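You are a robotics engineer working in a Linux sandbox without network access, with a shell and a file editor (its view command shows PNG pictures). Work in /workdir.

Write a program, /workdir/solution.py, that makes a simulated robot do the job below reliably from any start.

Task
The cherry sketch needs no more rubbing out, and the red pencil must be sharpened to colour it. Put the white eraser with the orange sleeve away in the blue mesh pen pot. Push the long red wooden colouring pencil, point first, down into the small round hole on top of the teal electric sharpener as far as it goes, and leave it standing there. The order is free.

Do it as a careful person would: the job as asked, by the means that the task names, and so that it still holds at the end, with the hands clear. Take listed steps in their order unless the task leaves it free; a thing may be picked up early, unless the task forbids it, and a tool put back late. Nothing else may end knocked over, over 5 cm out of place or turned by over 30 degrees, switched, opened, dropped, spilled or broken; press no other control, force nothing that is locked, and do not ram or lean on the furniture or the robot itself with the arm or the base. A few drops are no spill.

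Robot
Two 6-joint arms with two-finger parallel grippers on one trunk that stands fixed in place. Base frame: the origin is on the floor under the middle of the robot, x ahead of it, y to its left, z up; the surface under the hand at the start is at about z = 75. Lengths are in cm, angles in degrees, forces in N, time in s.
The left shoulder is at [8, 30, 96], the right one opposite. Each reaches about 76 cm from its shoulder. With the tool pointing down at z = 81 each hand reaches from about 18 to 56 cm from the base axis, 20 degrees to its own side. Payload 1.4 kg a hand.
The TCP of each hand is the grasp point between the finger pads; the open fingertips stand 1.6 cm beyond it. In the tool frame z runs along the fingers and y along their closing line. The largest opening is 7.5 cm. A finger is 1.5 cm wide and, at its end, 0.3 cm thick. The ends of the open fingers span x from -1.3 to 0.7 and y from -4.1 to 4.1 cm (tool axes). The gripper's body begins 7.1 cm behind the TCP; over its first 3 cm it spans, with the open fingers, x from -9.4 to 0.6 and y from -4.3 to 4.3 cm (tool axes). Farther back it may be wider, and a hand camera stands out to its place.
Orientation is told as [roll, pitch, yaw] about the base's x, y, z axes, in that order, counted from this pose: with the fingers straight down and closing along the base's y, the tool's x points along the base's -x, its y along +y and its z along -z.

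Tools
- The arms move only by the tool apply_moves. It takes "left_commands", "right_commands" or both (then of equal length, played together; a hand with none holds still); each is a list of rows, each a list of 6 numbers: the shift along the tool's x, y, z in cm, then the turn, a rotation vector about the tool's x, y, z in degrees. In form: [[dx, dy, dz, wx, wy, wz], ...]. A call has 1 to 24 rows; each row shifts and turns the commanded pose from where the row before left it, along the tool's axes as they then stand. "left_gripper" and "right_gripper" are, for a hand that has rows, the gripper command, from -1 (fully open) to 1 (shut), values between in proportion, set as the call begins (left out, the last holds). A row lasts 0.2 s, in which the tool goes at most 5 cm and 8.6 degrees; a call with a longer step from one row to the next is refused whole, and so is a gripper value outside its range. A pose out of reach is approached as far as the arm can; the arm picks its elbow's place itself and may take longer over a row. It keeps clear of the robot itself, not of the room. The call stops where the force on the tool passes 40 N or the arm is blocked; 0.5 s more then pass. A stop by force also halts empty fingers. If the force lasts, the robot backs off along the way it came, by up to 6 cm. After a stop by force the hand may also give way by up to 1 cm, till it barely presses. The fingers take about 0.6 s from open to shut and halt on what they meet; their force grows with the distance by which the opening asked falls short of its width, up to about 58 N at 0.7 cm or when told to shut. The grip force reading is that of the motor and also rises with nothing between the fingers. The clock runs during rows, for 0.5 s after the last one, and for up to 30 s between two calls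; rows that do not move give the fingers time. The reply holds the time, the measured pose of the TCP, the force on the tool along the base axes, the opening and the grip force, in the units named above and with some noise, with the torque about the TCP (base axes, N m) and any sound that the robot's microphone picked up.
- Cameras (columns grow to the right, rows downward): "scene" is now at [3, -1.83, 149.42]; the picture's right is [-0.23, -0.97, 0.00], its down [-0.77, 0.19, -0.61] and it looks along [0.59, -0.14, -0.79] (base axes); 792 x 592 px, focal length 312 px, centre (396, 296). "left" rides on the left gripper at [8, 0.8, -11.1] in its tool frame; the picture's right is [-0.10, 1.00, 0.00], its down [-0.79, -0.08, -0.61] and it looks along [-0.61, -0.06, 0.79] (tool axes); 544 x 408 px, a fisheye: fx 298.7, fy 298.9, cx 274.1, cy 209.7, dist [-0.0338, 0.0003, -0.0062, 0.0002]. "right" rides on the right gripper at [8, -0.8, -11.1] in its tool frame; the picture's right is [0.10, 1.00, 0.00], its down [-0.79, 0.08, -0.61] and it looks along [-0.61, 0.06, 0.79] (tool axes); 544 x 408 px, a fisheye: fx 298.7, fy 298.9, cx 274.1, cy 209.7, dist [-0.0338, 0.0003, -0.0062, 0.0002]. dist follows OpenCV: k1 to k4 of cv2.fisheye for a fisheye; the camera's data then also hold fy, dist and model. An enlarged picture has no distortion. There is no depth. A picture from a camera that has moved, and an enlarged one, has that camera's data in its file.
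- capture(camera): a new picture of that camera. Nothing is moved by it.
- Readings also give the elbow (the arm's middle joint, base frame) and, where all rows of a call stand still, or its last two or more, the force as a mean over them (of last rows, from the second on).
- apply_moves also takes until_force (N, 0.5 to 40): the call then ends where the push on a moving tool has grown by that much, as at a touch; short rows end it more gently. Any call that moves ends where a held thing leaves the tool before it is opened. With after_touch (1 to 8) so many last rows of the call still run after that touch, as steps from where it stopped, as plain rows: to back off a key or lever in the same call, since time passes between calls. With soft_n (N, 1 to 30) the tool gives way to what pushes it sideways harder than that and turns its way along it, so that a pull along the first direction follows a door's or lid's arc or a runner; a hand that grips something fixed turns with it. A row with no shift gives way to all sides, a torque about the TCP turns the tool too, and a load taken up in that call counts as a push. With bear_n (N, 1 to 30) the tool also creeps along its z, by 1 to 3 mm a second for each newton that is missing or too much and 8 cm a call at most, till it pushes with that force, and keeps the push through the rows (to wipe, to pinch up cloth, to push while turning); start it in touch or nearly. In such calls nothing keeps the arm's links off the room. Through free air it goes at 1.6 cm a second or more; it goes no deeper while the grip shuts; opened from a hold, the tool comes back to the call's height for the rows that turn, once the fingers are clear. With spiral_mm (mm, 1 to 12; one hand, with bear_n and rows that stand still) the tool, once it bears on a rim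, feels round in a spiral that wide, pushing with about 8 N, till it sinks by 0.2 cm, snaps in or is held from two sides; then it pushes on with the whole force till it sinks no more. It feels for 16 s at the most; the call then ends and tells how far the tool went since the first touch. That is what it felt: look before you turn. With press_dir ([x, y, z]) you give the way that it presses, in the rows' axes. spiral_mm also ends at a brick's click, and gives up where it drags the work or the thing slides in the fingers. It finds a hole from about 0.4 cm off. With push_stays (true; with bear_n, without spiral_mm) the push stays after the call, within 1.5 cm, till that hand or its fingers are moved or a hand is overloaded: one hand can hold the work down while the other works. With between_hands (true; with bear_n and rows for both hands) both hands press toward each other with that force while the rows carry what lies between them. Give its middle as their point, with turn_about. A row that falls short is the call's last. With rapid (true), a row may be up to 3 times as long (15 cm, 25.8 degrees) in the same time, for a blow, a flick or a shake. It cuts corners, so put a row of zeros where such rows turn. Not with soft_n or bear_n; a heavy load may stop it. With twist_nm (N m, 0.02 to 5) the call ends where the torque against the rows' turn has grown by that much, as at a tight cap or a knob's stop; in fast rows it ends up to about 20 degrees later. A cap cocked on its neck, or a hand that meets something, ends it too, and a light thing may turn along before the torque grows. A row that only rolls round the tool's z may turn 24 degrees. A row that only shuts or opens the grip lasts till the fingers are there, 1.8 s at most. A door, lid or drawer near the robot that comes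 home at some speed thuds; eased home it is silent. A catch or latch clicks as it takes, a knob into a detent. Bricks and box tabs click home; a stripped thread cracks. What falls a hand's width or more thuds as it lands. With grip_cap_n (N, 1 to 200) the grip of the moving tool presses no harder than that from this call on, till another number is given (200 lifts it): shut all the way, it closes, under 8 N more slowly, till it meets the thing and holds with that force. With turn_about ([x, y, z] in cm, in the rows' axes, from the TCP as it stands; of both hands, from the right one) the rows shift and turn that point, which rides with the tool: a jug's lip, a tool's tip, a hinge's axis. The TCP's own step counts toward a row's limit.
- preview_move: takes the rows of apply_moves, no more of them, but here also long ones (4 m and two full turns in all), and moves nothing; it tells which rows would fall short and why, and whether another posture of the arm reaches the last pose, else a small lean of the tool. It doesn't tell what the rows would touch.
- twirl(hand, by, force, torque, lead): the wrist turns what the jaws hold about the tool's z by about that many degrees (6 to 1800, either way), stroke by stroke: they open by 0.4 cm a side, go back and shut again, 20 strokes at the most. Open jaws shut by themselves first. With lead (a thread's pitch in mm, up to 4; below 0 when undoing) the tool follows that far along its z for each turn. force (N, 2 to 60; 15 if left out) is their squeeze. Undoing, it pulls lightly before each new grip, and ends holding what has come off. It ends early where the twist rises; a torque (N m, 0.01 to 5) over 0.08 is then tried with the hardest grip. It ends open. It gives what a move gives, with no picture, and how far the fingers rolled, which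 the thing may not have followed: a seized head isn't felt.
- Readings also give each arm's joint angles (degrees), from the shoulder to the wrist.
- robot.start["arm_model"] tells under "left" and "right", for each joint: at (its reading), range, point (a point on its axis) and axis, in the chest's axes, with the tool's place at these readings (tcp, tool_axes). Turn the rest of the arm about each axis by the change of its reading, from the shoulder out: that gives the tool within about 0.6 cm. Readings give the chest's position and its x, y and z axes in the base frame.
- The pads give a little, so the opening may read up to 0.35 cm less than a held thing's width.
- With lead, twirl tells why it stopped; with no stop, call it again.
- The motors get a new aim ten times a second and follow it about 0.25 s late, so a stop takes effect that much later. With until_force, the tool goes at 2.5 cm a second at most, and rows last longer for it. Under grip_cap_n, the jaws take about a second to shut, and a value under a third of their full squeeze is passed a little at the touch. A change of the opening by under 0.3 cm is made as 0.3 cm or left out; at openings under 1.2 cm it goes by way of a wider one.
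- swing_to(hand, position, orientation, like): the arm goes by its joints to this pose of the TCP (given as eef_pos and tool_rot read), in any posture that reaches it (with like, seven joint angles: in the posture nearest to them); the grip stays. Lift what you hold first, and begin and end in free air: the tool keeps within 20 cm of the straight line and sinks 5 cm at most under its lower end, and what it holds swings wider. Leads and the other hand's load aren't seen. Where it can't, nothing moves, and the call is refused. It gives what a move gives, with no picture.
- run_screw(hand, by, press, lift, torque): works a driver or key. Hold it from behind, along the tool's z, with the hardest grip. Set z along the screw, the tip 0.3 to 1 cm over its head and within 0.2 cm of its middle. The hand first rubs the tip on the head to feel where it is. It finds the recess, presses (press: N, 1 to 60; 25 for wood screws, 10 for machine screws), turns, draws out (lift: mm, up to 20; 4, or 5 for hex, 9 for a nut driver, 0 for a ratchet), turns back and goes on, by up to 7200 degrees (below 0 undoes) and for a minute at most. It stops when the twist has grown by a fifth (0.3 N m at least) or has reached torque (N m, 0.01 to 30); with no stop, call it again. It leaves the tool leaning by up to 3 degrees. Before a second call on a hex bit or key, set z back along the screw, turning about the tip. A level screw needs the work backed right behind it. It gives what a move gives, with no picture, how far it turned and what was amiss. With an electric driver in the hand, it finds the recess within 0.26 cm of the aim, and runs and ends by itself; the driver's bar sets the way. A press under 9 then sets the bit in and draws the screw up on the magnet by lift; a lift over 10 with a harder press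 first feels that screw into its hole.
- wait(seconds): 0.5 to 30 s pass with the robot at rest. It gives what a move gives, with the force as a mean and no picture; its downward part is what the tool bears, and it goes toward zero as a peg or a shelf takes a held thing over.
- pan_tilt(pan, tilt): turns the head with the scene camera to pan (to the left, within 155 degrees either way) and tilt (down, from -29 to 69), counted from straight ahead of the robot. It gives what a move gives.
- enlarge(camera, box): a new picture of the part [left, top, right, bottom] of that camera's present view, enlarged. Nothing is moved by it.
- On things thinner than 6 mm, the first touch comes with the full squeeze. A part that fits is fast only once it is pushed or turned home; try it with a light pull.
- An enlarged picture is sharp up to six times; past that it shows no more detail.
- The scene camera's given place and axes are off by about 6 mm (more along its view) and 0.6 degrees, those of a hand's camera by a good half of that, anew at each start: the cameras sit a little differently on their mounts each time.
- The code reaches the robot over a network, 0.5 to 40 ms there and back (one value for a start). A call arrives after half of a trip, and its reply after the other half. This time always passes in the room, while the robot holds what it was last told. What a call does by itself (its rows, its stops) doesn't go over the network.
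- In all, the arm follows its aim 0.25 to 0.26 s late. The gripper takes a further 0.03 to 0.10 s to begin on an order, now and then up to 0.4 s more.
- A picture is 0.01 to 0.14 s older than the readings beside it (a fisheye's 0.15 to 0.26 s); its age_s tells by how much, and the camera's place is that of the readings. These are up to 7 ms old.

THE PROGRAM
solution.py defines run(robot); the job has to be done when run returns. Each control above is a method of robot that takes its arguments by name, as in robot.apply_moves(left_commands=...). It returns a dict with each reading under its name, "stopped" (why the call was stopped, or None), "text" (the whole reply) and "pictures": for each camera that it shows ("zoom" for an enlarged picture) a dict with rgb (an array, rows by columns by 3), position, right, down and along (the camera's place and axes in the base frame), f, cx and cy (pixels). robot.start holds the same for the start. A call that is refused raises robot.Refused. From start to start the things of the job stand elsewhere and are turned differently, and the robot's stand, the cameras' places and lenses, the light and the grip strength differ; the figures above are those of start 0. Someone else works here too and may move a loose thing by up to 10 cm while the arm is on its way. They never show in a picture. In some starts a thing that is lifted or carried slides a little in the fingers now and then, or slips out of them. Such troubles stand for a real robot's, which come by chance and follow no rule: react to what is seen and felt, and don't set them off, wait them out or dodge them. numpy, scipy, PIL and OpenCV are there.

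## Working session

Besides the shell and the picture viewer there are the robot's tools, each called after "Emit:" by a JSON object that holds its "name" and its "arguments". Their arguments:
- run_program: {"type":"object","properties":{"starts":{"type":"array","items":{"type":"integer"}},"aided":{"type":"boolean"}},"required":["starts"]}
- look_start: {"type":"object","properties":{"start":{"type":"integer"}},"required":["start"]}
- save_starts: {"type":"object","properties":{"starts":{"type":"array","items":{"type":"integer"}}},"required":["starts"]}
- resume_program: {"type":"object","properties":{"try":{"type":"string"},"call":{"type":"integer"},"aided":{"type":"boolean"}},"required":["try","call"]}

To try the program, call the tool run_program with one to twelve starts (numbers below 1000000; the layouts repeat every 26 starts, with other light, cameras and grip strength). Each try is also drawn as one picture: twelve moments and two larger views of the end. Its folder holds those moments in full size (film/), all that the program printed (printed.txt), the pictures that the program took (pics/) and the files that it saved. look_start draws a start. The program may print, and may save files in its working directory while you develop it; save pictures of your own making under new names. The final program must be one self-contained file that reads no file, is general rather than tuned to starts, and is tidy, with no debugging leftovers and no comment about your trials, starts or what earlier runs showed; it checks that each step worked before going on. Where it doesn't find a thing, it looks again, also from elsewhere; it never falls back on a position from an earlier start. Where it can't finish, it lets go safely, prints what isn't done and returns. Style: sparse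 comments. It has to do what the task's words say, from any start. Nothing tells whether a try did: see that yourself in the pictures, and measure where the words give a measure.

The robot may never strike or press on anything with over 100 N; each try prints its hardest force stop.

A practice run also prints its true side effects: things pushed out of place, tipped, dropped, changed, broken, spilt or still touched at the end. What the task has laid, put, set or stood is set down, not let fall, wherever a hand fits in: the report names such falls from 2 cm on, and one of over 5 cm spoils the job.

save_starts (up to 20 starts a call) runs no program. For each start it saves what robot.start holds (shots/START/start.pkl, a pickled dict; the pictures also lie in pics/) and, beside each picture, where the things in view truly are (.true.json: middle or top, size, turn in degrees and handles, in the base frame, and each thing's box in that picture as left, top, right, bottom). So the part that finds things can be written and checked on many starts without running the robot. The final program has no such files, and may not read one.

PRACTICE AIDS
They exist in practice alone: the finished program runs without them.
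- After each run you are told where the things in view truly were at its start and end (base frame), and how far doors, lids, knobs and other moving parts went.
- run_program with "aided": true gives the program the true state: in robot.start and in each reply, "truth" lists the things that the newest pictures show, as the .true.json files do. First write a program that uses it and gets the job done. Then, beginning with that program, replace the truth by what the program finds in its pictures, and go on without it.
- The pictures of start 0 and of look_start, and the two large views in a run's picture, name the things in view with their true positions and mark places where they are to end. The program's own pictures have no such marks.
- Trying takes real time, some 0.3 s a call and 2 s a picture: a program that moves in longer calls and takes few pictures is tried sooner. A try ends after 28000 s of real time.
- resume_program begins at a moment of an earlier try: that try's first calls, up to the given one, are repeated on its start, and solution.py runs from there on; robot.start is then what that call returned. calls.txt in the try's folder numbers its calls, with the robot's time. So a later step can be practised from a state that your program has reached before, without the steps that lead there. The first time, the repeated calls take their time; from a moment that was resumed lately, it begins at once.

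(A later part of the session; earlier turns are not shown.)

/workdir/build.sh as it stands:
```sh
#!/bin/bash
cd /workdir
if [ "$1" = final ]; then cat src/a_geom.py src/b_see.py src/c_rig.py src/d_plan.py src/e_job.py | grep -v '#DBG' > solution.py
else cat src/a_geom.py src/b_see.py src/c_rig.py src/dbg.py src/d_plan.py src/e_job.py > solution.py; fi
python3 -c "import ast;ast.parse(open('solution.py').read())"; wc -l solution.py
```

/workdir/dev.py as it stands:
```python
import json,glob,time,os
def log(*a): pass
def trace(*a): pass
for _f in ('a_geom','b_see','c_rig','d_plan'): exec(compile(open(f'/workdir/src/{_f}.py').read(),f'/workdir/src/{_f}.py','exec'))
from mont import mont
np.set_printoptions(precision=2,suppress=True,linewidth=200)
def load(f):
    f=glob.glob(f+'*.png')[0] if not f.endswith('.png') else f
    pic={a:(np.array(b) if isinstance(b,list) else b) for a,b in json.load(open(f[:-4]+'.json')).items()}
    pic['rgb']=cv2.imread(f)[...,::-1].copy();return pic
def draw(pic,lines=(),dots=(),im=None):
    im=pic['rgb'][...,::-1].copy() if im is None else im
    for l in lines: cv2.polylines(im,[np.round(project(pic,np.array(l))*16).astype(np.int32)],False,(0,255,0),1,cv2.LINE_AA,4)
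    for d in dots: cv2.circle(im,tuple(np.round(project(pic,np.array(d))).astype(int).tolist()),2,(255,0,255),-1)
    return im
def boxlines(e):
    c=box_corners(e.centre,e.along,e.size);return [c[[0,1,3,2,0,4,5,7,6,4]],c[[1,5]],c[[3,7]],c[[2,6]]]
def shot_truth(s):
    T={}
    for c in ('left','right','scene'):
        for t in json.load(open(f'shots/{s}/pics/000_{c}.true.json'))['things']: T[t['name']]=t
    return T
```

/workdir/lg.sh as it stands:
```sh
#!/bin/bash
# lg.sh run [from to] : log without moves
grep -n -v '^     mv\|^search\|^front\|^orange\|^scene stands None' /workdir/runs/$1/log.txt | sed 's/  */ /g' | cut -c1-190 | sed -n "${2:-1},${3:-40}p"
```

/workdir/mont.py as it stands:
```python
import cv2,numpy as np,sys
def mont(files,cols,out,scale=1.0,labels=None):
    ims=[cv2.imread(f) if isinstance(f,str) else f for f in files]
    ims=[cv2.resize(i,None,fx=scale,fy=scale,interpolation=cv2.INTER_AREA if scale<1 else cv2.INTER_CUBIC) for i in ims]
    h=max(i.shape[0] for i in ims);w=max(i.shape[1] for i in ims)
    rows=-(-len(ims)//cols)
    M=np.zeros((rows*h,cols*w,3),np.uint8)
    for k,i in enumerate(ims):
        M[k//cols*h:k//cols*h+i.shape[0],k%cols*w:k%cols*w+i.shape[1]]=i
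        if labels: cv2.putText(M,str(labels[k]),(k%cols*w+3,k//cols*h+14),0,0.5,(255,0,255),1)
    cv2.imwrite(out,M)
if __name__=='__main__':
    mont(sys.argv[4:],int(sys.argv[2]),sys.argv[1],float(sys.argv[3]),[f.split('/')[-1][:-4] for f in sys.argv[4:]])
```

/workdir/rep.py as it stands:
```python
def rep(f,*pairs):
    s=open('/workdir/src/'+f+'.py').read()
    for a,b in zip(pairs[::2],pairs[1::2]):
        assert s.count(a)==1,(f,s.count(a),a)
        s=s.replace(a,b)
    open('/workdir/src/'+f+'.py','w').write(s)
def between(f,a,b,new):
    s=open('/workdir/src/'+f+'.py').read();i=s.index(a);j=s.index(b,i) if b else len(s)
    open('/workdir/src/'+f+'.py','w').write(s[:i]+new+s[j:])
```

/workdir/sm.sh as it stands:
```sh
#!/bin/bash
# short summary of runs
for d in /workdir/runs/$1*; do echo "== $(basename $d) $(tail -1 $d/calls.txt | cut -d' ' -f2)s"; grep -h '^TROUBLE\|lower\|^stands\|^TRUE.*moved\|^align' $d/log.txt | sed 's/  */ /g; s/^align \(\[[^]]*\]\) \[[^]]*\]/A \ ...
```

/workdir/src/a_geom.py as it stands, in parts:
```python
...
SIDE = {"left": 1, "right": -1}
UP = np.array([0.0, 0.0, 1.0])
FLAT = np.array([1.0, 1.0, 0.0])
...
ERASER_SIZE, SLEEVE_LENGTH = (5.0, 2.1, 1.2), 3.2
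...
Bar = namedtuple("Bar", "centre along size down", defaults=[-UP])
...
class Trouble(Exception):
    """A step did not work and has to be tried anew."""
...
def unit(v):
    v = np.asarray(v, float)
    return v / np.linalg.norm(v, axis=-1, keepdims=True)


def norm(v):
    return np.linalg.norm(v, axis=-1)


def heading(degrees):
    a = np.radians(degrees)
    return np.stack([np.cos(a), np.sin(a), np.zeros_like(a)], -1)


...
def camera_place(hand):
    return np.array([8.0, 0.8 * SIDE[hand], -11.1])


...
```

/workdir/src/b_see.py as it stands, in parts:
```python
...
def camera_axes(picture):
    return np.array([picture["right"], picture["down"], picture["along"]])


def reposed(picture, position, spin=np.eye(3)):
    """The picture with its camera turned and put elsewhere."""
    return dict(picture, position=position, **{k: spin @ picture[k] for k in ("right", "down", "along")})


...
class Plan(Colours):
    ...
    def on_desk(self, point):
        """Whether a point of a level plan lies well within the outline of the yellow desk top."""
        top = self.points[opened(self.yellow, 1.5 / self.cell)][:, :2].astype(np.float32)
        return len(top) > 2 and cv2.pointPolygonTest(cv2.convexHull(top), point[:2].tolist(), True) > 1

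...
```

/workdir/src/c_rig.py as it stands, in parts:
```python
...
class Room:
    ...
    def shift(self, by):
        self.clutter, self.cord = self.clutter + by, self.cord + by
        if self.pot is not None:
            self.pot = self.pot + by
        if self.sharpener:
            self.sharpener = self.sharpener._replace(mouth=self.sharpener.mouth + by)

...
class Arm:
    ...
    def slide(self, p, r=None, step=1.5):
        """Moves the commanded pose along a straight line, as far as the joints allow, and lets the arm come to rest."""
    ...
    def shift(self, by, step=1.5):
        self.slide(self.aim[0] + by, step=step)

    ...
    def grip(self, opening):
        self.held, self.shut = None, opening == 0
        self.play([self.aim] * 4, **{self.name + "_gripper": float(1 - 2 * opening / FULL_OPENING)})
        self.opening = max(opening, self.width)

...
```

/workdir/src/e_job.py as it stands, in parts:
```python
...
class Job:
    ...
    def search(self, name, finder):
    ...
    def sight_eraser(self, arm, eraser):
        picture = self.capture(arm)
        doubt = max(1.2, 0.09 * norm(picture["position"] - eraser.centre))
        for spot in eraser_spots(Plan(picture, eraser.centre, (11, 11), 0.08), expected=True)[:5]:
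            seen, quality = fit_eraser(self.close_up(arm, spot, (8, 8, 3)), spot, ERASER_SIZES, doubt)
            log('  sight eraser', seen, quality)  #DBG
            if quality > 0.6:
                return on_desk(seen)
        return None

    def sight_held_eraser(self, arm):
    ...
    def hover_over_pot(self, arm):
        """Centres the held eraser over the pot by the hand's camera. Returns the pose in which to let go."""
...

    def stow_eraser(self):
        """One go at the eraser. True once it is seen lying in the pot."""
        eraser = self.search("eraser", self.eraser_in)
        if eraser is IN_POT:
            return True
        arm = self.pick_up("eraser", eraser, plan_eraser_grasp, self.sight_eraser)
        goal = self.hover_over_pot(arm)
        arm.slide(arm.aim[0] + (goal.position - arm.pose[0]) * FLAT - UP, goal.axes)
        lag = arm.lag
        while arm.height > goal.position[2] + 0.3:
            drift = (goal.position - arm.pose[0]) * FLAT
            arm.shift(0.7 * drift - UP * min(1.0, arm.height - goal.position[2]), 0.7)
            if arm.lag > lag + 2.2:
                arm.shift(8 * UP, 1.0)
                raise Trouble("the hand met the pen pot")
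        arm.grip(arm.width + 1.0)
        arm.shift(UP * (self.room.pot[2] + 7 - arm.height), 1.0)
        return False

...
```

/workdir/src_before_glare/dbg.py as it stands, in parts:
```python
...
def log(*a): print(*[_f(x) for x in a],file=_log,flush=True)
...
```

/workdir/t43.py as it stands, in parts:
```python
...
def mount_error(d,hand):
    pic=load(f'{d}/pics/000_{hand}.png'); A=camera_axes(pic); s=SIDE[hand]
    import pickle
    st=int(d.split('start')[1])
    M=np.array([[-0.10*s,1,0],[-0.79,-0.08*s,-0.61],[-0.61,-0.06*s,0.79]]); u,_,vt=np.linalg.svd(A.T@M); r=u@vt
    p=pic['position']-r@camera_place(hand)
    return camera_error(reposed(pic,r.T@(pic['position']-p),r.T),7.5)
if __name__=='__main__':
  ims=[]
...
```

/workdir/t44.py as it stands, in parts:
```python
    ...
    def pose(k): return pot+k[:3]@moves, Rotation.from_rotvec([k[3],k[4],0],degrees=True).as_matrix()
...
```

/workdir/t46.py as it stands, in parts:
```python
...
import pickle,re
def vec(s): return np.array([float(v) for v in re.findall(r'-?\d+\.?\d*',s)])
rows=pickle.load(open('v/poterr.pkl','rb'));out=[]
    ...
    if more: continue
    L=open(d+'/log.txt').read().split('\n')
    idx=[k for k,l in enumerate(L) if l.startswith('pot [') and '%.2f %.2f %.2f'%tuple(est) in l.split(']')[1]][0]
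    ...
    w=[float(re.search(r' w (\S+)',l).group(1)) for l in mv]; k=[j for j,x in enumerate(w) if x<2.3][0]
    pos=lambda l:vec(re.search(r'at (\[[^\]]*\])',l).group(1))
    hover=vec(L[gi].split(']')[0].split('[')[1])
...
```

```bash
cd /workdir && python3 - <<'E'
from rep import *
rep('e_job','''            if quality > 0.6:
                return on_desk(seen)
''','''            if quality > 0.6:
                # Blurred edges make the eraser look a little smaller, and so farther away, than it is.
                return on_desk(seen._replace(centre=0.95 * seen.centre + 0.05 * picture["position"]))
''','''    def stow_eraser(self):
''','''    def dip_into_pot(self, arm, nudge):
        """Lowers the held eraser into the pot, nudged toward the camera's side. False if the rim holds it up."""
        _, p, r = self.hover_over_pot(arm)
        p = p + nudge * unit(r[:, 0] * FLAT)
        arm.slide(arm.aim[0] + (p - arm.pose[0]) * FLAT - UP, r)
        lag = arm.lag
        while arm.height > p[2] + 0.3:
            arm.shift(0.7 * (p - arm.pose[0]) * FLAT - UP * min(1.0, arm.height - p[2]), 0.7)
            if arm.lag > lag + 2.2:
                log('TROUBLE dip', nudge, arm.height - p[2])  #DBG
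                arm.shift(8 * UP, 1.0)
                return False
        return True

    def stow_eraser(self):
''')
between('e_job','''        goal = self.hover_over_pot(arm)
        arm.slide(arm.aim[0] + (goal''','''        arm.grip(arm.width + 1.0)''','''        if not any(self.dip_into_pot(arm, nudge) for nudge in (0, -0.9, 0.9)):
            raise Trouble("the hand met the pen pot")
''')
E
cat rep.py; sed -n '/def dip_into_pot/,/the pencil$/p' src/e_job.py; ./build.sh; ./sm.sh 031 600
```

```text
def rep(f,*pairs):
    s=open('/workdir/src/'+f+'.py').read()
    for a,b in zip(pairs[::2],pairs[1::2]):
        assert s.count(a)==1,(f,s.count(a),a)
        s=s.replace(a,b)
    open('/workdir/src/'+f+'.py','w').write(s)
def between(f,a,b,new):
    s=open('/workdir/src/'+f+'.py').read();i=s.index(a);j=s.index(b,i) if b else len(s)
    open('/workdir/src/'+f+'.py','w').write(s[:i]+new+s[j:])
    def dip_into_pot(self, arm, nudge):
        """Lowers the held eraser into the pot, nudged toward the camera's side. False if the rim holds it up."""
        _, p, r = self.hover_over_pot(arm)
        p = p + nudge * unit(r[:, 0] * FLAT)
        arm.slide(arm.aim[0] + (p - arm.pose[0]) * FLAT - UP, r)
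        lag = arm.lag
        while arm.height > p[2] + 0.3:
            arm.shift(0.7 * (p - arm.pose[0]) * FLAT - UP * min(1.0, arm.height - p[2]), 0.7)
            if arm.lag > lag + 2.2:
                log('TROUBLE dip', nudge, arm.height - p[2])  #DBG
                arm.shift(8 * UP, 1.0)
                return False
        return True

    def stow_eraser(self):
        """One go at the eraser. True once it is seen lying in the pot."""
        eraser = self.search("eraser", self.eraser_in)
        if eraser is IN_POT:
            return True
        arm = self.pick_up("eraser", eraser, plan_eraser_grasp, self.sight_eraser)
        if not any(self.dip_into_pot(arm, nudge) for nudge in (0, -0.9, 0.9)):
            raise Trouble("the hand met the pen pot")
        arm.grip(arm.width + 1.0)
        arm.shift(UP * (self.room.pot[2] + 7 - arm.height), 1.0)
        return False

    # ------------------------------------------------------------ the pencil
1747 solution.py
== 031_start5000 183.1s
 off -0.07;TRUE eraser [48.50 -20.60 75.60] 0 moved 0.3 49.00;TRUE eraser [63.00 -41.10 76.00] 0 moved 7.8 63.10; off 0.45;A [0.74 1.05 2.51] 6.31;A [-0.02 0.07 0.89] 0.46; off 1.21;TRUE blunt co [52.60 17.80 91.60] 175 moved 0.3 165.10;stands [0.79 0.99 13.38] 0.14;

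== 031_start5002 183.2s
 off 0.38;TRUE pen pot [42.90 -30.50 79.90] 0 moved 0.3 66.50;TRUE eraser [42.00 -30.40 76.00] 0 moved 6.2 69.00; off 0.18;TRUE blunt co [48.60 -1.00 75.40] 90 moved 1.0 104.90;A [1.86 1.65 3.04] 6.61;A [0.31 0.13 1.15] 0.54;A [0.12 0.16 1.09] 0.43; off 1.58;stands [-0.60 1.12 13.23] -0.01;

== 031_start5009 606.4s
 off -2.32; off -0.03;TROUBLE the eraser cannot go into the pot as it is held; off -0.92;TRUE eraser [49.90 3.90 75.60] 0 moved 0.4 86.10;TROUBLE the eraser may have been moved; off -1.55; off -0.04;TRUE eraser [50.20 3.90 75.60] 2 moved 0.3 173.30;TRUE pen pot [53.40 -21.40 79.90] 0 moved 0.6 193.00;TROUBLE the hand met the pen pot; off -1.82; off -1.49; off -0.02;TRUE eraser [49.70 5.10 75.60] 1 moved 0.6 271.50;TRUE pen pot [53.10 -21.40 79.90] 0 moved 0.4 289.60;TROUBLE the hand met the pen pot; off -1.47; off -1.19; off -0.03;TRUE eraser [47.00 4.80 75.60] 2 moved 0.6 365.80;TRUE pen pot 

== 031_start5017 187.3s
 off 0.07;TRUE eraser [49.70 -29.10 76.00] 0 moved 5.6 60.30; off -0.02;TRUE blunt co [53.50 3.40 75.40] 90 moved 0.4 91.80;A [0.18 -0.66 3.93] 1.45;A [0.02 0.09 0.91] 1.36; off 1.48;stands [0.75 -0.08 13.41] 0.13;

== 031_start5033 201.2s
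 off 0.53;TRUE eraser [47.20 -28.00 76.00] 0 moved 6.0 67.60;TROUBLE the pencil may have been moved; off 0.84; off 0.02;A [0.30 0.16 3.92] 1.59;A [-0.03 0.10 1.09] 2.10; off 1.68;stands [0.99 0.06 13.48] 0.22;

== 031_start5034 176.4s
 off -0.29; off 0.35;TRUE eraser [61.70 -10.70 76.00] 0 moved 6.8 68.10; off -0.09;TRUE blunt co [53.80 7.70 75.40] 91 moved 0.5 100.50;A [1.28 -1.11 3.92] 3.70;A [0.07 -0.03 1.01] 0.65; off 1.57;stands [-0.14 0.36 12.92] -0.37;

== 031_start5048 178.2s
 off 0.41;TRUE eraser [51.90 -15.60 76.00] 0 moved 8.0 71.60; off -0.13;A [-0.26 -1.19 2.77] 2.77;A [-0.12 0.09 0.93] 0.43; off -0.47;TRUE blunt co [55.20 26.00 91.60] 175 moved 0.5 161.20;stands [-0.90 -0.42 13.01] -0.25;

== 031_start5065 182.1s
 off 0.09;TRUE eraser [41.60 -26.20 76.00] 0 moved 6.4 71.40; off 0.05;A [0.84 -0.85 2.58] 2.79;A [-0.05 0.10 1.03] 0.45; off -0.35;TRUE blunt co [53.90 18.30 91.60] 175 moved 0.6 164.70;stands [-1.00 0.76 13.39] 0.15;

== 031_start5094 197.3s
TRUE pen pot [52.20 -46.20 79.90] 0 moved 9.1 21.60; off 0.15;TRUE eraser [52.50 -8.80 75.70] 1 moved 0.6 47.40;TRUE eraser [51.80 -46.10 76.00] 0 moved 6.1 68.00; off 0.25;TRUE blunt co [48.50 2.40 75.40] 90 moved 0.6 110.50;A [0.68 0.26 3.97] 3.98;A [0.31 -0.07 0.85] 2.10;A [-0.17 0.04 1.06] 0.82; off -0.43;TRUE blunt co [54.10 19.90 91.60] 174 moved 0.5 173.20;stands [-1.40 0.62 13.19] -0.03;

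== 031_start5095 183.4s
TRUE pen pot [49.00 -35.70 79.90] 0 moved 6.7 24.40; off 0.05;TRUE eraser [54.60 -8.80 75.60] 4 moved 0.3 49.00;TRUE eraser [48.20 -35.70 76.00] 0 moved 5.7 68.60; off 0.06;A [0.33 -0.98 3.73] 1.35;A [-0.14 0.05 0.70] 0.44; off 1.54;TRUE blunt co [57.60 14.00 91.60] 174 moved 0.5 166.40;stands [-0.54 1.33 13.43] 0.21;
```

Emit:
{"name": "run_program", "arguments": {"starts": [5009,5035,5061,5087,5005,5031,5015,5041,5036,5003], "aided": true}}

```text
start 5009: the program ran to its end; ended at 344 s after 216 calls; force stops 0; side effects: none; picture: runs/032_start5009/film.png
truly, at the start (base frame, cm): eraser middle [65.4, -9.1, 75.6], turned 92.0 degrees; pen pot middle [53.7, -21.7, 79.9], turned 128.0 degrees; blunt colouring pencil middle [53.4, -2.0, 75.4], turned -90.0 degrees; sharpener's mouth top [56.5, 18.1, 83.0], turned -173.0 degrees; shavings tray middle [56.3, 19.4, 77.7], turned -173.0 degrees; electric pencil sharpener middle [56.7, 16.3, 80.9], turned -173.0 degrees; felt pen cap middle [71.1, -25.1, 75.6], turned -3.0 degrees; wine felt pen cap middle [72.5, -25.3, 75.6], turned 87.0 degrees; felt pen middle [71.4, -19.4, 75.6], turned -3.0 degrees; felt pen cap middle [73.9, -25.2, 75.6], turned -3.0 degrees; wine felt pen middle [72.8, -19.5, 75.6], turned 87.0 degrees; felt pen cap middle [75.2, -25.1, 75.6], turned -3.0 degrees; felt pen middle [74.2, -19.4, 75.6], turned -3.0 degrees; felt pen cap middle [76.8, -25.3, 75.6], turned -3.0 degrees; felt pen middle [75.6, -19.4, 75.6], turned -3.0 degrees; lime felt pen cap middle [78.1, -25.4, 75.6], turned -4.0 degrees
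truly, at the end (base frame, cm): eraser middle [53.0, -21.8, 76.0], turned 179.0 degrees; pen pot middle [53.3, -21.6, 79.9], turned 129.0 degrees; blunt colouring pencil middle [56.0, 17.8, 91.6], turned -56.0 degrees; sharpener's mouth top [56.5, 18.1, 83.0], turned -173.0 degrees; shavings tray middle [56.3, 19.4, 77.7], turned -173.0 degrees; electric pencil sharpener middle [56.7, 16.3, 80.9], turned -173.0 degrees
truly, parts that move: left table drawer slides from 0 (shut) to 320 (open) mm: 0 at the start, 0 to 0 on the way, 0 at the end
Starting over: the eraser cannot go into the pot as it is held
Starting over: the eraser may have been moved
Done.

start 5035: the program ran to its end; ended at 363 s after 227 calls; force stops 0; side effects: none; picture: runs/032_start5035/film.png
truly, at the start (base frame, cm): eraser middle [65.4, -9.1, 75.6], turned 92.0 degrees; pen pot middle [53.7, -21.7, 79.9], turned 128.0 degrees; blunt colouring pencil middle [53.4, -2.0, 75.4], turned -90.0 degrees; sharpener's mouth top [56.5, 18.1, 83.0], turned -173.0 degrees; shavings tray middle [56.3, 19.4, 77.7], turned -173.0 degrees; electric pencil sharpener middle [56.7, 16.3, 80.9], turned -173.0 degrees; felt pen cap middle [71.1, -25.1, 75.6], turned -3.0 degrees; wine felt pen cap middle [72.5, -25.3, 75.6], turned 87.0 degrees; felt pen middle [71.4, -19.4, 75.6], turned -3.0 degrees; felt pen cap middle [73.9, -25.2, 75.6], turned -3.0 degrees; wine felt pen middle [72.8, -19.5, 75.6], turned 87.0 degrees; felt pen cap middle [75.2, -25.1, 75.6], turned -3.0 degrees; felt pen middle [74.2, -19.4, 75.6], turned -3.0 degrees; felt pen cap middle [76.8, -25.3, 75.6], turned -3.0 degrees; felt pen middle [75.6, -19.4, 75.6], turned -3.0 degrees; lime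 felt pen cap middle [78.1, -25.4, 75.6], turned -4.0 degrees
truly, at the end (base frame, cm): eraser middle [53.2, -22.0, 76.0], turned 176.0 degrees; pen pot middle [53.5, -21.6, 79.9], turned 129.0 degrees; blunt colouring pencil middle [55.9, 18.1, 91.6], turned -57.0 degrees; sharpener's mouth top [56.5, 18.1, 83.0], turned -173.0 degrees; electric pencil sharpener middle [56.7, 16.3, 80.9], turned -173.0 degrees
truly, parts that move: left table drawer slides from 0 (shut) to 320 (open) mm: 0 at the start, 0 to 0 on the way, 0 at the end
Starting over: the eraser may have been moved
Starting over: the eraser cannot go into the pot as it is held
Starting over: the pencil may have been moved
Done.

start 5061: the program ran to its end; ended at 306 s after 200 calls; force stops 0; side effects: none; picture: runs/032_start5061/film.png
truly, at the start (base frame, cm): eraser middle [65.4, -9.1, 75.6], turned 92.0 degrees; pen pot middle [53.7, -21.7, 79.9], turned 128.0 degrees; blunt colouring pencil middle [53.4, -2.0, 75.4], turned -90.0 degrees; sharpener's mouth top [56.5, 18.1, 83.0], turned -173.0 degrees; shavings tray middle [56.3, 19.4, 77.7], turned -173.0 degrees; electric pencil sharpener middle [56.7, 16.3, 80.9], turned -173.0 degrees; felt pen cap middle [71.1, -25.1, 75.6], turned -3.0 degrees; wine felt pen cap middle [72.5, -25.3, 75.6], turned 87.0 degrees; felt pen middle [71.4, -19.4, 75.6], turned -3.0 degrees; felt pen cap middle [73.9, -25.2, 75.6], turned -3.0 degrees; wine felt pen middle [72.8, -19.5, 75.6], turned 87.0 degrees; felt pen cap middle [75.2, -25.1, 75.6], turned -3.0 degrees; felt pen middle [74.2, -19.4, 75.6], turned -3.0 degrees; felt pen cap middle [76.8, -25.3, 75.6], turned -3.0 degrees; felt pen middle [75.6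, -19.4, 75.6], turned -3.0 degrees; lime felt pen cap middle [78.1, -25.4, 75.6], turned -4.0 degrees
truly, at the end (base frame, cm): eraser middle [53.4, -21.5, 76.0], turned 13.0 degrees; pen pot middle [53.5, -21.5, 79.9], turned 127.0 degrees; blunt colouring pencil middle [56.4, 17.6, 91.6], turned -57.0 degrees; sharpener's mouth top [56.5, 18.1, 83.0], turned -173.0 degrees; electric pencil sharpener middle [56.7, 16.3, 80.9], turned -173.0 degrees
truly, parts that move: left table drawer slides from 0 (shut) to 320 (open) mm: 0 at the start, 0 to 0 on the way, 0 at the end
Starting over: the fingers missed the eraser
Done.

start 5087: the program ran to its end; ended at 346 s after 218 calls; force stops 0; side effects: none; picture: runs/032_start5087/film.png
truly, at the start (base frame, cm): eraser middle [65.4, -9.1, 75.6], turned 92.0 degrees; pen pot middle [53.7, -21.7, 79.9], turned 128.0 degrees; blunt colouring pencil middle [53.4, -2.0, 75.4], turned -90.0 degrees; sharpener's mouth top [56.5, 18.1, 83.0], turned -173.0 degrees; shavings tray middle [56.3, 19.4, 77.7], turned -173.0 degrees; electric pencil sharpener middle [56.7, 16.3, 80.9], turned -173.0 degrees; felt pen cap middle [71.1, -25.1, 75.6], turned -3.0 degrees; wine felt pen cap middle [72.5, -25.3, 75.6], turned 87.0 degrees; felt pen middle [71.4, -19.4, 75.6], turned -3.0 degrees; felt pen cap middle [73.9, -25.2, 75.6], turned -3.0 degrees; wine felt pen middle [72.8, -19.5, 75.6], turned 87.0 degrees; felt pen cap middle [75.2, -25.1, 75.6], turned -3.0 degrees; felt pen middle [74.2, -19.4, 75.6], turned -3.0 degrees; felt pen cap middle [76.8, -25.3, 75.6], turned -3.0 degrees; felt pen middle [75.6, -19.4, 75.6], turned -3.0 degrees; lime felt pen cap middle [78.1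, -25.4, 75.6], turned -4.0 degrees
truly, at the end (base frame, cm): eraser middle [51.9, -21.9, 76.0], turned -169.0 degrees; pen pot middle [52.7, -21.5, 79.9], turned 126.0 degrees; blunt colouring pencil middle [56.0, 17.9, 91.6], turned -51.0 degrees; sharpener's mouth top [56.5, 18.1, 83.0], turned -173.0 degrees; electric pencil sharpener middle [56.7, 16.3, 80.9], turned -173.0 degrees
truly, parts that move: left table drawer slides from 0 (shut) to 320 (open) mm: 0 at the start, 0 to 0 on the way, 0 at the end
Starting over: the eraser cannot go into the pot as it is held
Starting over: the eraser may have been moved
Starting over: the pencil may have been moved
Done.

start 5005: the program ran to its end; ended at 519 s after 306 calls; force stops 0; side effects: none; picture: runs/032_start5005/film.png
truly, at the start (base frame, cm): eraser middle [68.0, -4.3, 75.6], turned 173.0 degrees; pen pot middle [62.6, -38.6, 79.9], turned -38.0 degrees; blunt colouring pencil middle [53.4, 3.0, 75.4], turned -90.0 degrees; sharpener's mouth top [46.4, 23.7, 83.0], turned -148.0 degrees; electric pencil sharpener middle [47.3, 22.2, 80.9], turned -148.0 degrees; shavings tray middle [45.7, 24.8, 77.7], turned -148.0 degrees; felt pen cap middle [71.1, -20.1, 75.6], turned -3.0 degrees; wine felt pen cap middle [72.5, -20.3, 75.6], turned 87.0 degrees; felt pen cap middle [73.9, -20.2, 75.6], turned -3.0 degrees; felt pen middle [71.4, -14.4, 75.6], turned -3.0 degrees; felt pen cap middle [75.2, -20.1, 75.6], turned -3.0 degrees; wine felt pen middle [72.8, -14.5, 75.6], turned 87.0 degrees; felt pen cap middle [76.8, -20.3, 75.6], turned -3.0 degrees; felt pen middle [74.2, -14.4, 75.6], turned -3.0 degrees; lime felt pen cap middle [78.1, -20.4, 75.6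], turned -4.0 degrees; pencil sketch of cherries middle [78.5, 23.5, 75.0], its own corners [[67.5, 30.1, 75.0], [68.5, 15.4, 75.0], [89.5, 16.9, 75.0], [88.5, 31.6, 75.0]], 100% lying open
truly, at the end (base frame, cm): eraser middle [61.8, -38.5, 76.0], turned 171.0 degrees; pen pot middle [62.6, -38.6, 79.9], turned -38.0 degrees; blunt colouring pencil middle [46.2, 23.3, 91.6], turned -33.0 degrees; sharpener's mouth top [46.4, 23.7, 83.0], turned -148.0 degrees; shavings tray middle [45.7, 24.8, 77.7], turned -148.0 degrees; electric pencil sharpener middle [47.3, 22.2, 80.9], turned -148.0 degrees
truly, parts that move: left table drawer slides from 0 (shut) to 320 (open) mm: 0 at the start, 0 to 0 on the way, 0 at the end
Starting over: the eraser may have been moved
Starting over: the eraser is out of reach
Starting over: the eraser is out of reach
Starting over: the eraser is out of reach
Starting over: the eraser is out of reach
Starting over: the eraser is out of reach
Starting over: the eraser is out of reach
Starting over: the eraser is out of reach
Starting over: the pencil may have been moved
Starting over: the eraser does not show where it was
Done.

start 5031: the program ran to its end; ended at 223 s after 147 calls; force stops 0; side effects: none; picture: runs/032_start5031/film.png
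truly, at the start (base frame, cm): eraser middle [68.0, -4.3, 75.6], turned 173.0 degrees; pen pot middle [62.6, -38.6, 79.9], turned -38.0 degrees; blunt colouring pencil middle [53.4, 3.0, 75.4], turned -90.0 degrees; sharpener's mouth top [46.4, 23.7, 83.0], turned -148.0 degrees; electric pencil sharpener middle [47.3, 22.2, 80.9], turned -148.0 degrees; shavings tray middle [45.7, 24.8, 77.7], turned -148.0 degrees; felt pen cap middle [71.1, -20.1, 75.6], turned -3.0 degrees; wine felt pen cap middle [72.5, -20.3, 75.6], turned 87.0 degrees; felt pen cap middle [73.9, -20.2, 75.6], turned -3.0 degrees; felt pen middle [71.4, -14.4, 75.6], turned -3.0 degrees; felt pen cap middle [75.2, -20.1, 75.6], turned -3.0 degrees; wine felt pen middle [72.8, -14.5, 75.6], turned 87.0 degrees; felt pen cap middle [76.8, -20.3, 75.6], turned -3.0 degrees; felt pen middle [74.2, -14.4, 75.6], turned -3.0 degrees; lime felt pen cap middle [78.1, -20.4, 75.6], turned -4.0 degrees; felt pen middle [75.6, -14.4, 75.6], turned -3.0 degrees
truly, at the end (base frame, cm): eraser middle [62.2, -38.6, 76.0], turned 171.0 degrees; pen pot middle [62.6, -38.6, 79.9], turned -38.0 degrees; blunt colouring pencil middle [47.1, 23.9, 91.6], turned -37.0 degrees; sharpener's mouth top [46.5, 23.9, 83.0], turned -150.0 degrees; shavings tray middle [45.9, 25.1, 77.7], turned -150.0 degrees; electric pencil sharpener middle [47.4, 22.4, 80.9], turned -150.0 degrees
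truly, parts that move: left table drawer slides from 0 (shut) to 320 (open) mm: 0 at the start, 0 to 0 on the way, 0 at the end
Done.

start 5015: the program ran to its end; ended at 232 s after 161 calls; force stops 0; side effects: none; picture: runs/032_start5015/film.png
truly, at the start (base frame, cm): eraser middle [55.4, -11.8, 75.6], turned 85.0 degrees; pen pot middle [61.5, -21.9, 79.9], turned -130.0 degrees; blunt colouring pencil middle [53.4, 3.0, 75.4], turned -90.0 degrees; sharpener's mouth top [53.4, 12.8, 83.0], turned 74.0 degrees; electric pencil sharpener middle [51.7, 13.3, 80.9], turned 74.0 degrees; shavings tray middle [54.7, 12.4, 77.7], turned 74.0 degrees; felt pen cap middle [71.1, -20.1, 75.6], turned -3.0 degrees; wine felt pen cap middle [72.5, -20.3, 75.6], turned 87.0 degrees; felt pen cap middle [73.9, -20.2, 75.6], turned -3.0 degrees; felt pen middle [71.4, -14.4, 75.6], turned -3.0 degrees; felt pen cap middle [75.2, -20.1, 75.6], turned -3.0 degrees; wine felt pen middle [72.8, -14.5, 75.6], turned 87.0 degrees; felt pen cap middle [76.8, -20.3, 75.6], turned -3.0 degrees; felt pen middle [74.2, -14.4, 75.6], turned -3.0 degrees; lime felt pen cap middle [78.1, -20.4, 75.6], turned -4.0 degrees; felt pen middle [75.6, -14.4, 75.6], turned -3.0 degrees
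truly, at the end (base frame, cm): eraser middle [61.4, -22.5, 76.0], turned 2.0 degrees; pen pot middle [61.5, -21.9, 79.9], turned -131.0 degrees; blunt colouring pencil middle [53.0, 13.2, 91.6], turned -62.0 degrees; sharpener's mouth top [53.4, 12.8, 83.0], turned 74.0 degrees; electric pencil sharpener middle [51.7, 13.3, 80.9], turned 74.0 degrees
truly, parts that move: left table drawer slides from 0 (shut) to 320 (open) mm: 0 at the start, 0 to 0 on the way, 0 at the end
Starting over: the pencil had first to be pushed clear of the cord
Starting over: the pencil had first to be pushed clear of the cord
Done.

start 5041: the program ran to its end; ended at 256 s after 169 calls; force stops 0; side effects: none; picture: runs/032_start5041/film.png
truly, at the start (base frame, cm): eraser middle [55.4, -11.8, 75.6], turned 85.0 degrees; pen pot middle [61.5, -21.9, 79.9], turned -130.0 degrees; blunt colouring pencil middle [53.4, 3.0, 75.4], turned -90.0 degrees; sharpener's mouth top [53.4, 12.8, 83.0], turned 74.0 degrees; electric pencil sharpener middle [51.7, 13.3, 80.9], turned 74.0 degrees; shavings tray middle [54.7, 12.4, 77.7], turned 74.0 degrees; felt pen cap middle [71.1, -20.1, 75.6], turned -3.0 degrees; wine felt pen cap middle [72.5, -20.3, 75.6], turned 87.0 degrees; felt pen cap middle [73.9, -20.2, 75.6], turned -3.0 degrees; felt pen middle [71.4, -14.4, 75.6], turned -3.0 degrees; felt pen cap middle [75.2, -20.1, 75.6], turned -3.0 degrees; wine felt pen middle [72.8, -14.5, 75.6], turned 87.0 degrees; felt pen cap middle [76.8, -20.3, 75.6], turned -3.0 degrees; felt pen middle [74.2, -14.4, 75.6], turned -3.0 degrees; lime felt pen cap middle [78.1, -20.4, 75.6], turned -4.0 degrees; felt pen middle [75.6, -14.4, 75.6], turned -3.0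 degrees
truly, at the end (base frame, cm): eraser middle [55.4, -26.0, 76.0], turned 177.0 degrees; pen pot middle [55.3, -25.9, 79.9], turned -129.0 degrees; blunt colouring pencil middle [52.8, 13.0, 91.6], turned 17.0 degrees; sharpener's mouth top [53.4, 12.8, 83.0], turned 74.0 degrees; electric pencil sharpener middle [51.7, 13.3, 80.9], turned 74.0 degrees
truly, parts that move: left table drawer slides from 0 (shut) to 320 (open) mm: 0 at the start, 0 to 0 on the way, 0 at the end
Starting over: the pen pot or the sharpener has been moved
Starting over: the pencil had first to be pushed clear of the cord
Starting over: the pencil had first to be pushed clear of the cord
Done.

start 5036: the program ran to its end; ended at 199 s after 135 calls; force stops 0; side effects: none; picture: runs/032_start5036/film.png
truly, at the start (base frame, cm): eraser middle [51.4, -9.1, 75.6], turned -57.0 degrees; pen pot middle [50.9, -22.2, 79.9], turned -122.0 degrees; blunt colouring pencil middle [48.4, 3.0, 75.4], turned -90.0 degrees; sharpener's mouth top [49.7, 13.2, 83.0], turned 52.0 degrees; electric pencil sharpener middle [48.3, 14.3, 80.9], turned 52.0 degrees; shavings tray middle [50.8, 12.4, 77.7], turned 52.0 degrees; felt pen cap middle [66.1, -20.1, 75.6], turned -3.0 degrees; wine felt pen cap middle [67.5, -20.3, 75.6], turned 87.0 degrees; felt pen cap middle [68.9, -20.2, 75.6], turned -3.0 degrees; felt pen middle [66.4, -14.4, 75.6], turned -3.0 degrees; felt pen cap middle [70.2, -20.1, 75.6], turned -3.0 degrees; wine felt pen middle [67.8, -14.5, 75.6], turned 87.0 degrees; felt pen cap middle [71.8, -20.3, 75.6], turned -3.0 degrees; felt pen middle [69.2, -14.4, 75.6], turned -3.0 degrees; lime felt pen cap middle [73.1, -20.4, 75.6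], turned -4.0 degrees; pencil sketch of cherries middle [73.5, 23.5, 75.0], its own corners [[62.5, 30.1, 75.0], [63.5, 15.4, 75.0], [84.5, 16.9, 75.0], [83.5, 31.6, 75.0]], 100% lying open
truly, at the end (base frame, cm): eraser middle [51.4, -20.5, 76.0], turned 170.0 degrees; pen pot middle [51.1, -22.0, 79.9], turned -121.0 degrees; blunt colouring pencil middle [49.3, 13.4, 91.6], turned -42.0 degrees; sharpener's mouth top [49.8, 13.2, 83.0], turned 52.0 degrees; electric pencil sharpener middle [48.3, 14.3, 80.9], turned 52.0 degrees; felt pen cap middle [66.1, -20.1, 75.6], turned -3.0 degrees; right table drawer middle [58.7, -70.0, 65.5], slid to 0.0 (shut 0.0, open 32.0); wine felt pen cap middle [67.5, -20.3, 75.6], turned 87.0 degrees; felt pen cap middle [68.9, -20.2, 75.6], turned -3.0 degrees
truly, parts that move: right table drawer slides from 0 (shut) to 320 (open) mm: 0 at the start, 0 to 0 on the way, 0 at the end; left table drawer slides from 0 (shut) to 320 (open) mm: 0 at the start, 0 to 0 on the way, 0 at the end
Starting over: the pencil may have been moved
Done.

start 5003: the program ran to its end; ended at 208 s after 127 calls; force stops 0; side effects: none; picture: runs/032_start5003/film.png
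truly, at the start (base frame, cm): eraser middle [57.7, -6.7, 75.6], turned 124.0 degrees; pen pot middle [60.4, -21.4, 79.9], turned 149.0 degrees; blunt colouring pencil middle [53.4, 3.0, 75.4], turned -90.0 degrees; sharpener's mouth top [58.6, 9.6, 83.0], turned -90.0 degrees; shavings tray middle [57.3, 9.6, 77.7], turned -90.0 degrees; electric pencil sharpener middle [60.4, 9.6, 80.9], turned -90.0 degrees; felt pen cap middle [71.1, -20.1, 75.6], turned -3.0 degrees; wine felt pen cap middle [72.5, -20.3, 75.6], turned 87.0 degrees; felt pen cap middle [73.9, -20.2, 75.6], turned -3.0 degrees; felt pen middle [71.4, -14.4, 75.6], turned -3.0 degrees; felt pen cap middle [75.2, -20.1, 75.6], turned -3.0 degrees; wine felt pen middle [72.8, -14.5, 75.6], turned 87.0 degrees; felt pen cap middle [76.8, -20.3, 75.6], turned -3.0 degrees; felt pen middle [74.2, -14.4, 75.6], turned -3.0 degrees; lime felt pen cap middle [78.1, -20.4, 75.6], turned -4.0 degrees; felt pen middle [75.6, -14.4, 75.6], turned -3.0 degrees
truly, at the end (base frame, cm): eraser middle [60.5, -21.5, 76.0], turned -170.0 degrees; pen pot middle [60.0, -21.8, 79.9], turned 147.0 degrees; blunt colouring pencil middle [58.7, 9.1, 91.6], turned -48.0 degrees; sharpener's mouth top [58.6, 9.6, 83.0], turned -90.0 degrees; shavings tray middle [57.3, 9.6, 77.7], turned -90.0 degrees; electric pencil sharpener middle [60.4, 9.6, 80.9], turned -90.0 degrees
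truly, parts that move: left table drawer slides from 0 (shut) to 320 (open) mm: 0 at the start, 0 to 0 on the way, 0 at the end
Done.
```

```bash
cd /workdir && ./lg.sh 032_start5005 1 45; ./lg.sh 032_start5005 60 100 | grep -A22 "stands" | cut -c1-150; python3 t42.py | grep "^032" | grep last
```

```text
1:TRUE pen pot [62.60 -38.60 79.90] 0 1.90 [39.61 29.70 94.07]
2:TRUE electric [47.30 22.20 80.90] 0 1.90 [39.61 29.70 94.07]
3:TRUE eraser [68.00 -4.30 75.60] 0 1.90 [39.61 29.70 94.07]
4:TRUE blunt co [53.40 3.00 75.40] 90 1.90 [39.61 29.70 94.07]
13: eraser? [70.78 -6.15 75.60] [69.42 -5.96 75.57]@172 0.94
15:grasp right 14.58 [67.80 -5.98 77.16] 51.41 5.50 [-17.46 3.13 11.00]
18: sight eraser [71.11 -3.08 75.89]@174 0.75
19:grasp right 18.39 [67.79 -3.12 77.16] 51.41 5.50 [0.00 0.00 6.00]
22: sight eraser [70.79 -3.97 75.58]@172 0.59
23: sight eraser [68.91 -3.72 76.32]@172 0.95
24:grasp right 14.64 [66.56 -3.68 77.16] 51.41 5.50 [0.00 0.00 3.00]
28: sight eraser [74.84 -4.31 75.38]@162 0.68
29:TROUBLE the eraser may have been moved
36: eraser? [70.79 -6.15 75.60] [69.35 -5.95 75.60]@172 0.93
38:grasp right 14.43 [67.74 -5.98 77.16] 51.41 5.50 [-17.46 3.13 11.00]
41: sight eraser [70.92 -3.07 75.96]@176 0.72
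42:grasp right 17.92 [67.61 -3.14 77.16] 51.41 5.50 [0.00 0.00 6.00]
45: sight eraser [68.91 -3.73 76.35]@172 0.94
46:grasp right 14.69 [66.55 -3.72 77.16] 51.41 5.50 [0.00 0.00 3.00]
49: sight eraser [76.80 -3.93 75.28]@-174 0.74
50:TROUBLE the eraser is out of reach
57: eraser? [70.79 -6.14 75.60] [69.35 -5.95 75.60]@172 0.94
59:grasp right 14.44 [67.74 -5.97 77.16] 51.41 5.50 [-17.46 3.13 11.00]
62: sight eraser [70.61 -3.05 76.11]@171 0.76
63:grasp right 17.48 [67.31 -2.99 77.16] 51.41 5.50 [0.00 0.00 6.00]
66: sight eraser [68.77 -3.73 76.43]@171 0.92
67:grasp right 13.95 [66.41 -3.62 77.16] 51.41 5.50 [0.00 0.00 3.00]
70: sight eraser [75.51 -4.72 75.36]@164 0.65
71:TROUBLE the eraser is out of reach
78: eraser? [70.79 -6.15 75.60] [69.42 -5.97 75.57]@172 0.94
80:grasp right 14.48 [67.80 -6.00 77.16] 51.41 5.50 [-17.51 3.03 11.00]
83: sight eraser [79.14 -3.29 73.19]@-178 0.73
84:TROUBLE the eraser is out of reach
91: eraser? [70.78 -6.14 75.60] [69.35 -5.95 75.60]@172 0.94
93:grasp right 14.42 [67.73 -5.97 77.16] 51.41 5.50 [-17.46 3.13 11.00]
96: sight eraser [70.20 -3.11 76.33]@172 0.73
97:grasp right 15.65 [66.91 -3.10 77.16] 51.41 5.50 [0.00 0.00 6.00]
100: sight eraser [71.03 -3.99 75.58]@173 0.62
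101:grasp right 19.37 [68.53 -3.94 77.16] 51.41 5.50 [0.00 0.00 3.00]
104: sight eraser [73.61 -4.21 75.25]@162 0.67
105:TROUBLE the eraser is out of reach
112: eraser? [70.79 -6.14 75.60] [69.35 -5.95 75.60]@172 0.94
114:grasp right 14.43 [67.74 -5.97 77.16] 51.41 5.50 [-17.46 3.13 11.00]
117: sight eraser [70.44 -3.07 76.21]@176 0.73
118:grasp right 16.53 [67.14 -3.16 77.16] 51.41 5.50 [0.00 0.00 6.00]
258:stands [-0.36 -0.88 13.19] -0.07
263:scene stands [-0.00 0.00 -1.09 0.26 -0.50 13.15]
268: eraser? [70.78 -6.15 75.60] [69.36 -5.95 75.62]@172 0.93
270:grasp right 14.45 [67.75 -5.98 77.16] 51.41 5.50 [-17.46 3.13 11.00]
273: sight eraser [70.70 -3.08 76.14]@172 0.72
274:grasp right 17.18 [67.38 -3.06 77.16] 51.41 5.50 [0.00 0.00 6.00]
277: sight eraser [68.80 -3.78 76.40]@170 0.93
278:grasp right 14.40 [66.44 -3.66 77.16] 51.41 5.50 [0.00 0.00 3.00]
281:TROUBLE the eraser does not show where it was
288: eraser? [70.79 -6.15 75.60] [69.35 -5.95 75.60]@172 0.94
290:grasp right 16.92 [67.77 -6.18 77.22] 46.68 5.50 [-13.49 0.74 11.00]
032_start5003 051_right toward cam 0.09 across 0.52 up -0.34 lean 30 last m0.08
032_start5005 331_right toward cam 0.37 across 0.37 up 0.35 lean 35 last m0.11
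032_start5009 147_right toward cam 1.19 across -0.17 up 0.32 lean 20 last m0.09
032_start5015 043_right toward cam 0.20 across -0.04 up 0.06 lean 35 last m0.13
032_start5031 068_right toward cam -0.16 across 0.28 up 0.35 lean 35 last m0.11
032_start5035 140_right toward cam 1.89 across -0.14 up 0.79 lean 15 last m0.07
032_start5035 152_right toward cam 1.96 across -0.15 up 0.80 lean 15 last m0.07
032_start5036 043_right toward cam -1.03 across -0.23 up 0.48 lean 20 last m0.07
032_start5041 054_right toward cam 0.00 across 0.51 up 0.54 lean 20 last m0.11
032_start5061 121_right toward cam 0.31 across -0.46 up -0.35 lean 20 last m0.09
032_start5087 142_right toward cam 1.21 across -0.07 up 0.31 lean 20 last m0.08
```

```bash
cd /workdir && ./lg.sh 032_start5035 5 52 | cut -c1-140; echo; ./lg.sh 032_start5036 5 22| cut -c1-140; ls runs/032_start5005/pics/*.png | xargs -n1 basename | head -22 | tr '\n' ' '
```

```text
13: eraser? [66.87 -10.33 75.60] [66.83 -9.40 75.58]@92 0.93
15:grasp right 13.15 [66.25 -9.58 76.59] 45.00 7.50 [-8.88 -1.49 11.00]
17: sight eraser [64.77 -10.15 72.19]@94 0.84
18:TROUBLE the eraser may have been moved
25: eraser? [66.87 -10.34 75.60] [66.84 -9.39 75.58]@92 0.93
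27:grasp right 13.17 [66.26 -9.56 76.59] 45.00 7.50 [-8.88 -1.49 11.00]
29: sight eraser [64.98 -10.03 72.01]@92 0.84
30:grasp right 12.40 [63.38 -10.41 76.59] 45.00 7.50 [0.00 0.00 6.00]
33: sight eraser [65.45 -10.28 73.13]@93 0.82
34:grasp right 12.52 [64.13 -10.62 76.59] 45.00 7.50 [0.00 0.00 3.00]
36: sight eraser [65.80 -10.22 73.04]@91 0.81
47: lower: off -2.33
48:grasp right 12.77 [64.48 -10.56 76.59] 45.00 7.50 [0.00 0.00 0.67]
50: sight eraser [66.78 -9.88 75.23]@86 0.84
59: lower: off -0.01
62:TROUBLE the eraser cannot go into the pot as it is held
72: lower: off -0.95
73:TRUE eraser [50.00 4.20 75.60] 0 moved 0.4 99.50 [50.75 2.52 75.76]
82: eraser? [52.37 3.99 75.60] [51.10 3.97 75.62]@-180 0.94
84:grasp right 3.16 [50.54 3.96 76.68] 35.00 5.50 [-9.00 -0.08 11.00]
87: sight eraser [51.02 1.44 72.04]@-178 0.87
88:grasp right 3.51 [49.34 1.50 76.68] 35.00 5.50 [0.00 0.00 6.00]
91: sight eraser [50.67 2.13 73.04]@180 0.87
92:grasp right 3.61 [49.39 2.03 76.68] 35.00 5.50 [0.00 0.00 3.00]
95: sight eraser [50.78 2.46 73.27]@180 0.84
106: lower: off -1.62
107:grasp right 3.11 [49.50 2.39 76.68] 35.00 5.50 [0.00 0.00 1.38]
111: sight eraser [51.50 2.43 74.83]@180 0.88
122: lower: off 0.04
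123:TRUE eraser [50.30 3.80 75.70] 4 moved 0.5 176.70 [50.36 2.09 75.03]
127: held eraser [-1.00 0.00 1.02]
128:pot [54.54 -23.64 84.85] [53.20 -22.17 83.93] 1.28 [54.30 -23.68 83.37] 20.00
130:pot [53.20 -22.17 83.93] [53.00 -22.06 84.20] 2.09 [52.10 -22.37 82.49] 15.00
138:TROUBLE dip 0 2.20
141: held eraser [0.00 0.00 0.00]
142:pot [53.00 -22.06 84.20] [52.93 -22.15 84.18] 2.09 [51.90 -22.26 82.76] 15.00
151:TRUE eraser [53.30 -22.00 76.00] 0 moved 6.3 210.20 [52.70 -22.23 82.64]
165: pencil? ([47.55 -2.27 75.40 63.45 -2.27 75.40] 0.65 15.90 [1.00 -0.50])
167:grasp right 2.22 [49.64 -2.27 76.73] 20.00 3.60 [-4.00 -0.00 11.00]
170: sight pencil ([44.85 -4.05 75.40 57.55 -3.85 75.40] 0.55 12.40 [1.00 0.56])
171:TROUBLE the pencil may have been moved
178: pencil? ([47.55 -2.29 75.40 63.45 -2.27 75.40] 0.65 15.90 [1.00 -0.50])
180:grasp right 2.21 [49.64 -2.28 76.73] 20.00 3.60 [-4.00 -0.01 11.00]
182: sight pencil ([44.83 -4.06 75.40 57.48 -3.84 75.40] 0.50 12.05 [1.00 0.67])
183:grasp right 2.35 [46.93 -4.02 76.73] 20.00 3.60 [0.00 0.00 6.00]
185: sight pencil ([45.34 -4.03 75.40 57.44 -4.02 75.40] 0.55 11.00 [1.00 0.87])
186:grasp right 2.36 [47.43 -4.03 76.73] 20.00 3.60 [0.00 0.00 3.00]
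188: sight pencil ([45.62 -3.88 75.40 57.07 -3.89 75.40] 0.55 8.70 [1.00 1.00])

13: eraser? [71.05 -14.08 75.60] [69.91 -17.99 75.63]@-144 0.28
14: eraser? [50.89 -7.73 75.60] [51.35 -8.47 75.57]@-56 0.93
16:grasp right 2.98 [51.46 -8.67 76.65] 5.00 5.50 [-3.62 -1.70 11.00]
20: sight eraser [51.87 -7.47 75.67]@-60 0.95
21:grasp right 5.48 [52.02 -8.07 76.65] 5.00 5.50 [0.00 0.00 6.00]
23: sight eraser [51.50 -7.84 75.92]@-60 0.94
24:grasp right 4.07 [51.85 -8.32 76.65] 5.00 5.50 [0.00 0.00 3.00]
26: sight eraser [51.37 -8.19 75.70]@-60 0.94
34: lower: off 0.51
35:TRUE eraser [51.40 -8.50 75.70] 5 moved 0.6 46.80 [51.88 -8.57 77.02]
40: held eraser [0.00 0.00 0.00]
41:pot [51.16 -21.42 84.81] [51.03 -21.59 85.66] 1.26 [50.52 -21.53 83.67] 20.00
48:TRUE eraser [51.40 -20.50 76.00] 0 moved 7.1 64.80 [50.19 -21.67 83.96]
61: pencil? ([41.38 3.43 75.40 56.87 3.59 75.40] 0.65 15.55 [1.00 -0.50])
63:grasp right 3.32 [43.37 3.45 76.68] 35.00 3.60 [-9.00 -0.09 11.00]
66: sight pencil ([42.27 6.68 75.40 59.36 6.12 75.40] 0.60 13.80 [1.00 1.00])
67:TROUBLE the pencil may have been moved
74: pencil? ([41.38 3.44 75.40 56.87 3.59 75.40] 0.65 15.55 [1.00 -0.50])
000_left.png 000_right.png 000_scene.png 007_scene.png 008_zoom.png 009_zoom.png 010_zoom.png 014_zoom.png 015_right.png 016_zoom.png 020_zoom.png 021_right.png 022_zoom.png 023_zoom.png 028_right.png 029_zoom.png 033_zoom.png 034_zoom.png 036_zoom.png 040_zoom.png 041_right.png 042_zoom.png xargs: basename: terminated by signal 13
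```

```bash
cd /workdir && cat > t47.py <<'E'
from dev import *
import re,sys
from t43 import mount_error
def vec(s): return np.array([float(v) for v in re.findall(r'-?\d+\.?\d*',s)])
def tool_of(pic,hand):
    A=camera_axes(pic); s=SIDE[hand]
    M=np.array([[-0.10*s,1,0],[-0.79,-0.08*s,-0.61],[-0.61,-0.06*s,0.79]]); u,_,vt=np.linalg.svd(A.T@M); r=u@vt
    return pic['position']-r@camera_place(hand),r
def sights(d):
    """(log line index, raw picture, zoom, sag, seen centre, yaw, quality)"""
    L=open(d+'/log.txt').read().split('\n'); files=sorted(glob.glob(d+'/pics/*.png')); out=[]; sag=0; ME={}
    zooms=[]
    for f in files:
        j=json.load(open(f[:-4]+'.json')) if os.path.exists(f[:-4]+'.json') else None
        if j is None: continue
        if f.endswith(('_left.png','_right.png')): last=f
        if f.endswith('zoom.png') and j['position'][2]<130: zooms.append((last,f,np.array(j['position']),np.array(j['along'])))
    k=0;at=None;felt=False
    for i,l in enumerate(L):
        if l.startswith('     mv'): at=vec(re.search(r'at (\[[^\]]*\])',l).group(1))
        if l.startswith('search eraser'): sag=0;felt=False
        if l.startswith('   lower: off') and not felt: sag=float(l.split()[-1]);felt=True
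        if l.startswith('  sight eraser'):
            while k<len(zooms):
                raw,z,pos,al=zooms[k];k+=1; hand='left' if raw.endswith('left.png') else 'right'
                p,r=tool_of(load(raw),hand)
                if norm(p-at)<0.35 and norm(pos-load(raw)['position'])<0.2: break
            else: break
            if hand not in ME: ME[hand]=mount_error(d,hand)
            fix=lambda pic:reposed(pic,pic['position']+r@ME[hand]-sag*UP)
            out.append((i,fix(load(raw)),fix(load(z)),sag,vec(l.split(']')[0]),float(l.split('@')[1].split()[0]),float(l.split()[-1]),z))
    return out
if __name__=='__main__':
    ims=[]
    for d,lines in (('runs/032_start5035',(95,111)),('runs/032_start5005',(18,22,28,49,83)),('runs/032_start5036',(26,))):
        for i,raw,z,sag,c,yaw,q,f in sights(d):
            if i+1 in lines:
                im=cv2.resize(draw(z,boxlines(Bar(c,heading(yaw),ERASER_SIZE))),(450,400)); cv2.putText(im,'%s %d q%.2f'%(d[14:],i+1,q),(5,20),0,0.6,(0,0,255),2); ims.append(im); print(f)
    cv2.imwrite('v/a.png',np.vstack([np.hstack(ims[:4]),np.hstack(ims[4:8])]))
E
python3 t47.py
```

```text
runs/032_start5035/pics/103_zoom.png
runs/032_start5035/pics/120_zoom.png
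runs/032_start5005/pics/016_zoom.png
runs/032_start5005/pics/022_zoom.png
runs/032_start5005/pics/029_zoom.png
runs/032_start5005/pics/053_zoom.png
runs/032_start5005/pics/090_zoom.png
runs/032_start5036/pics/027_zoom.png
```

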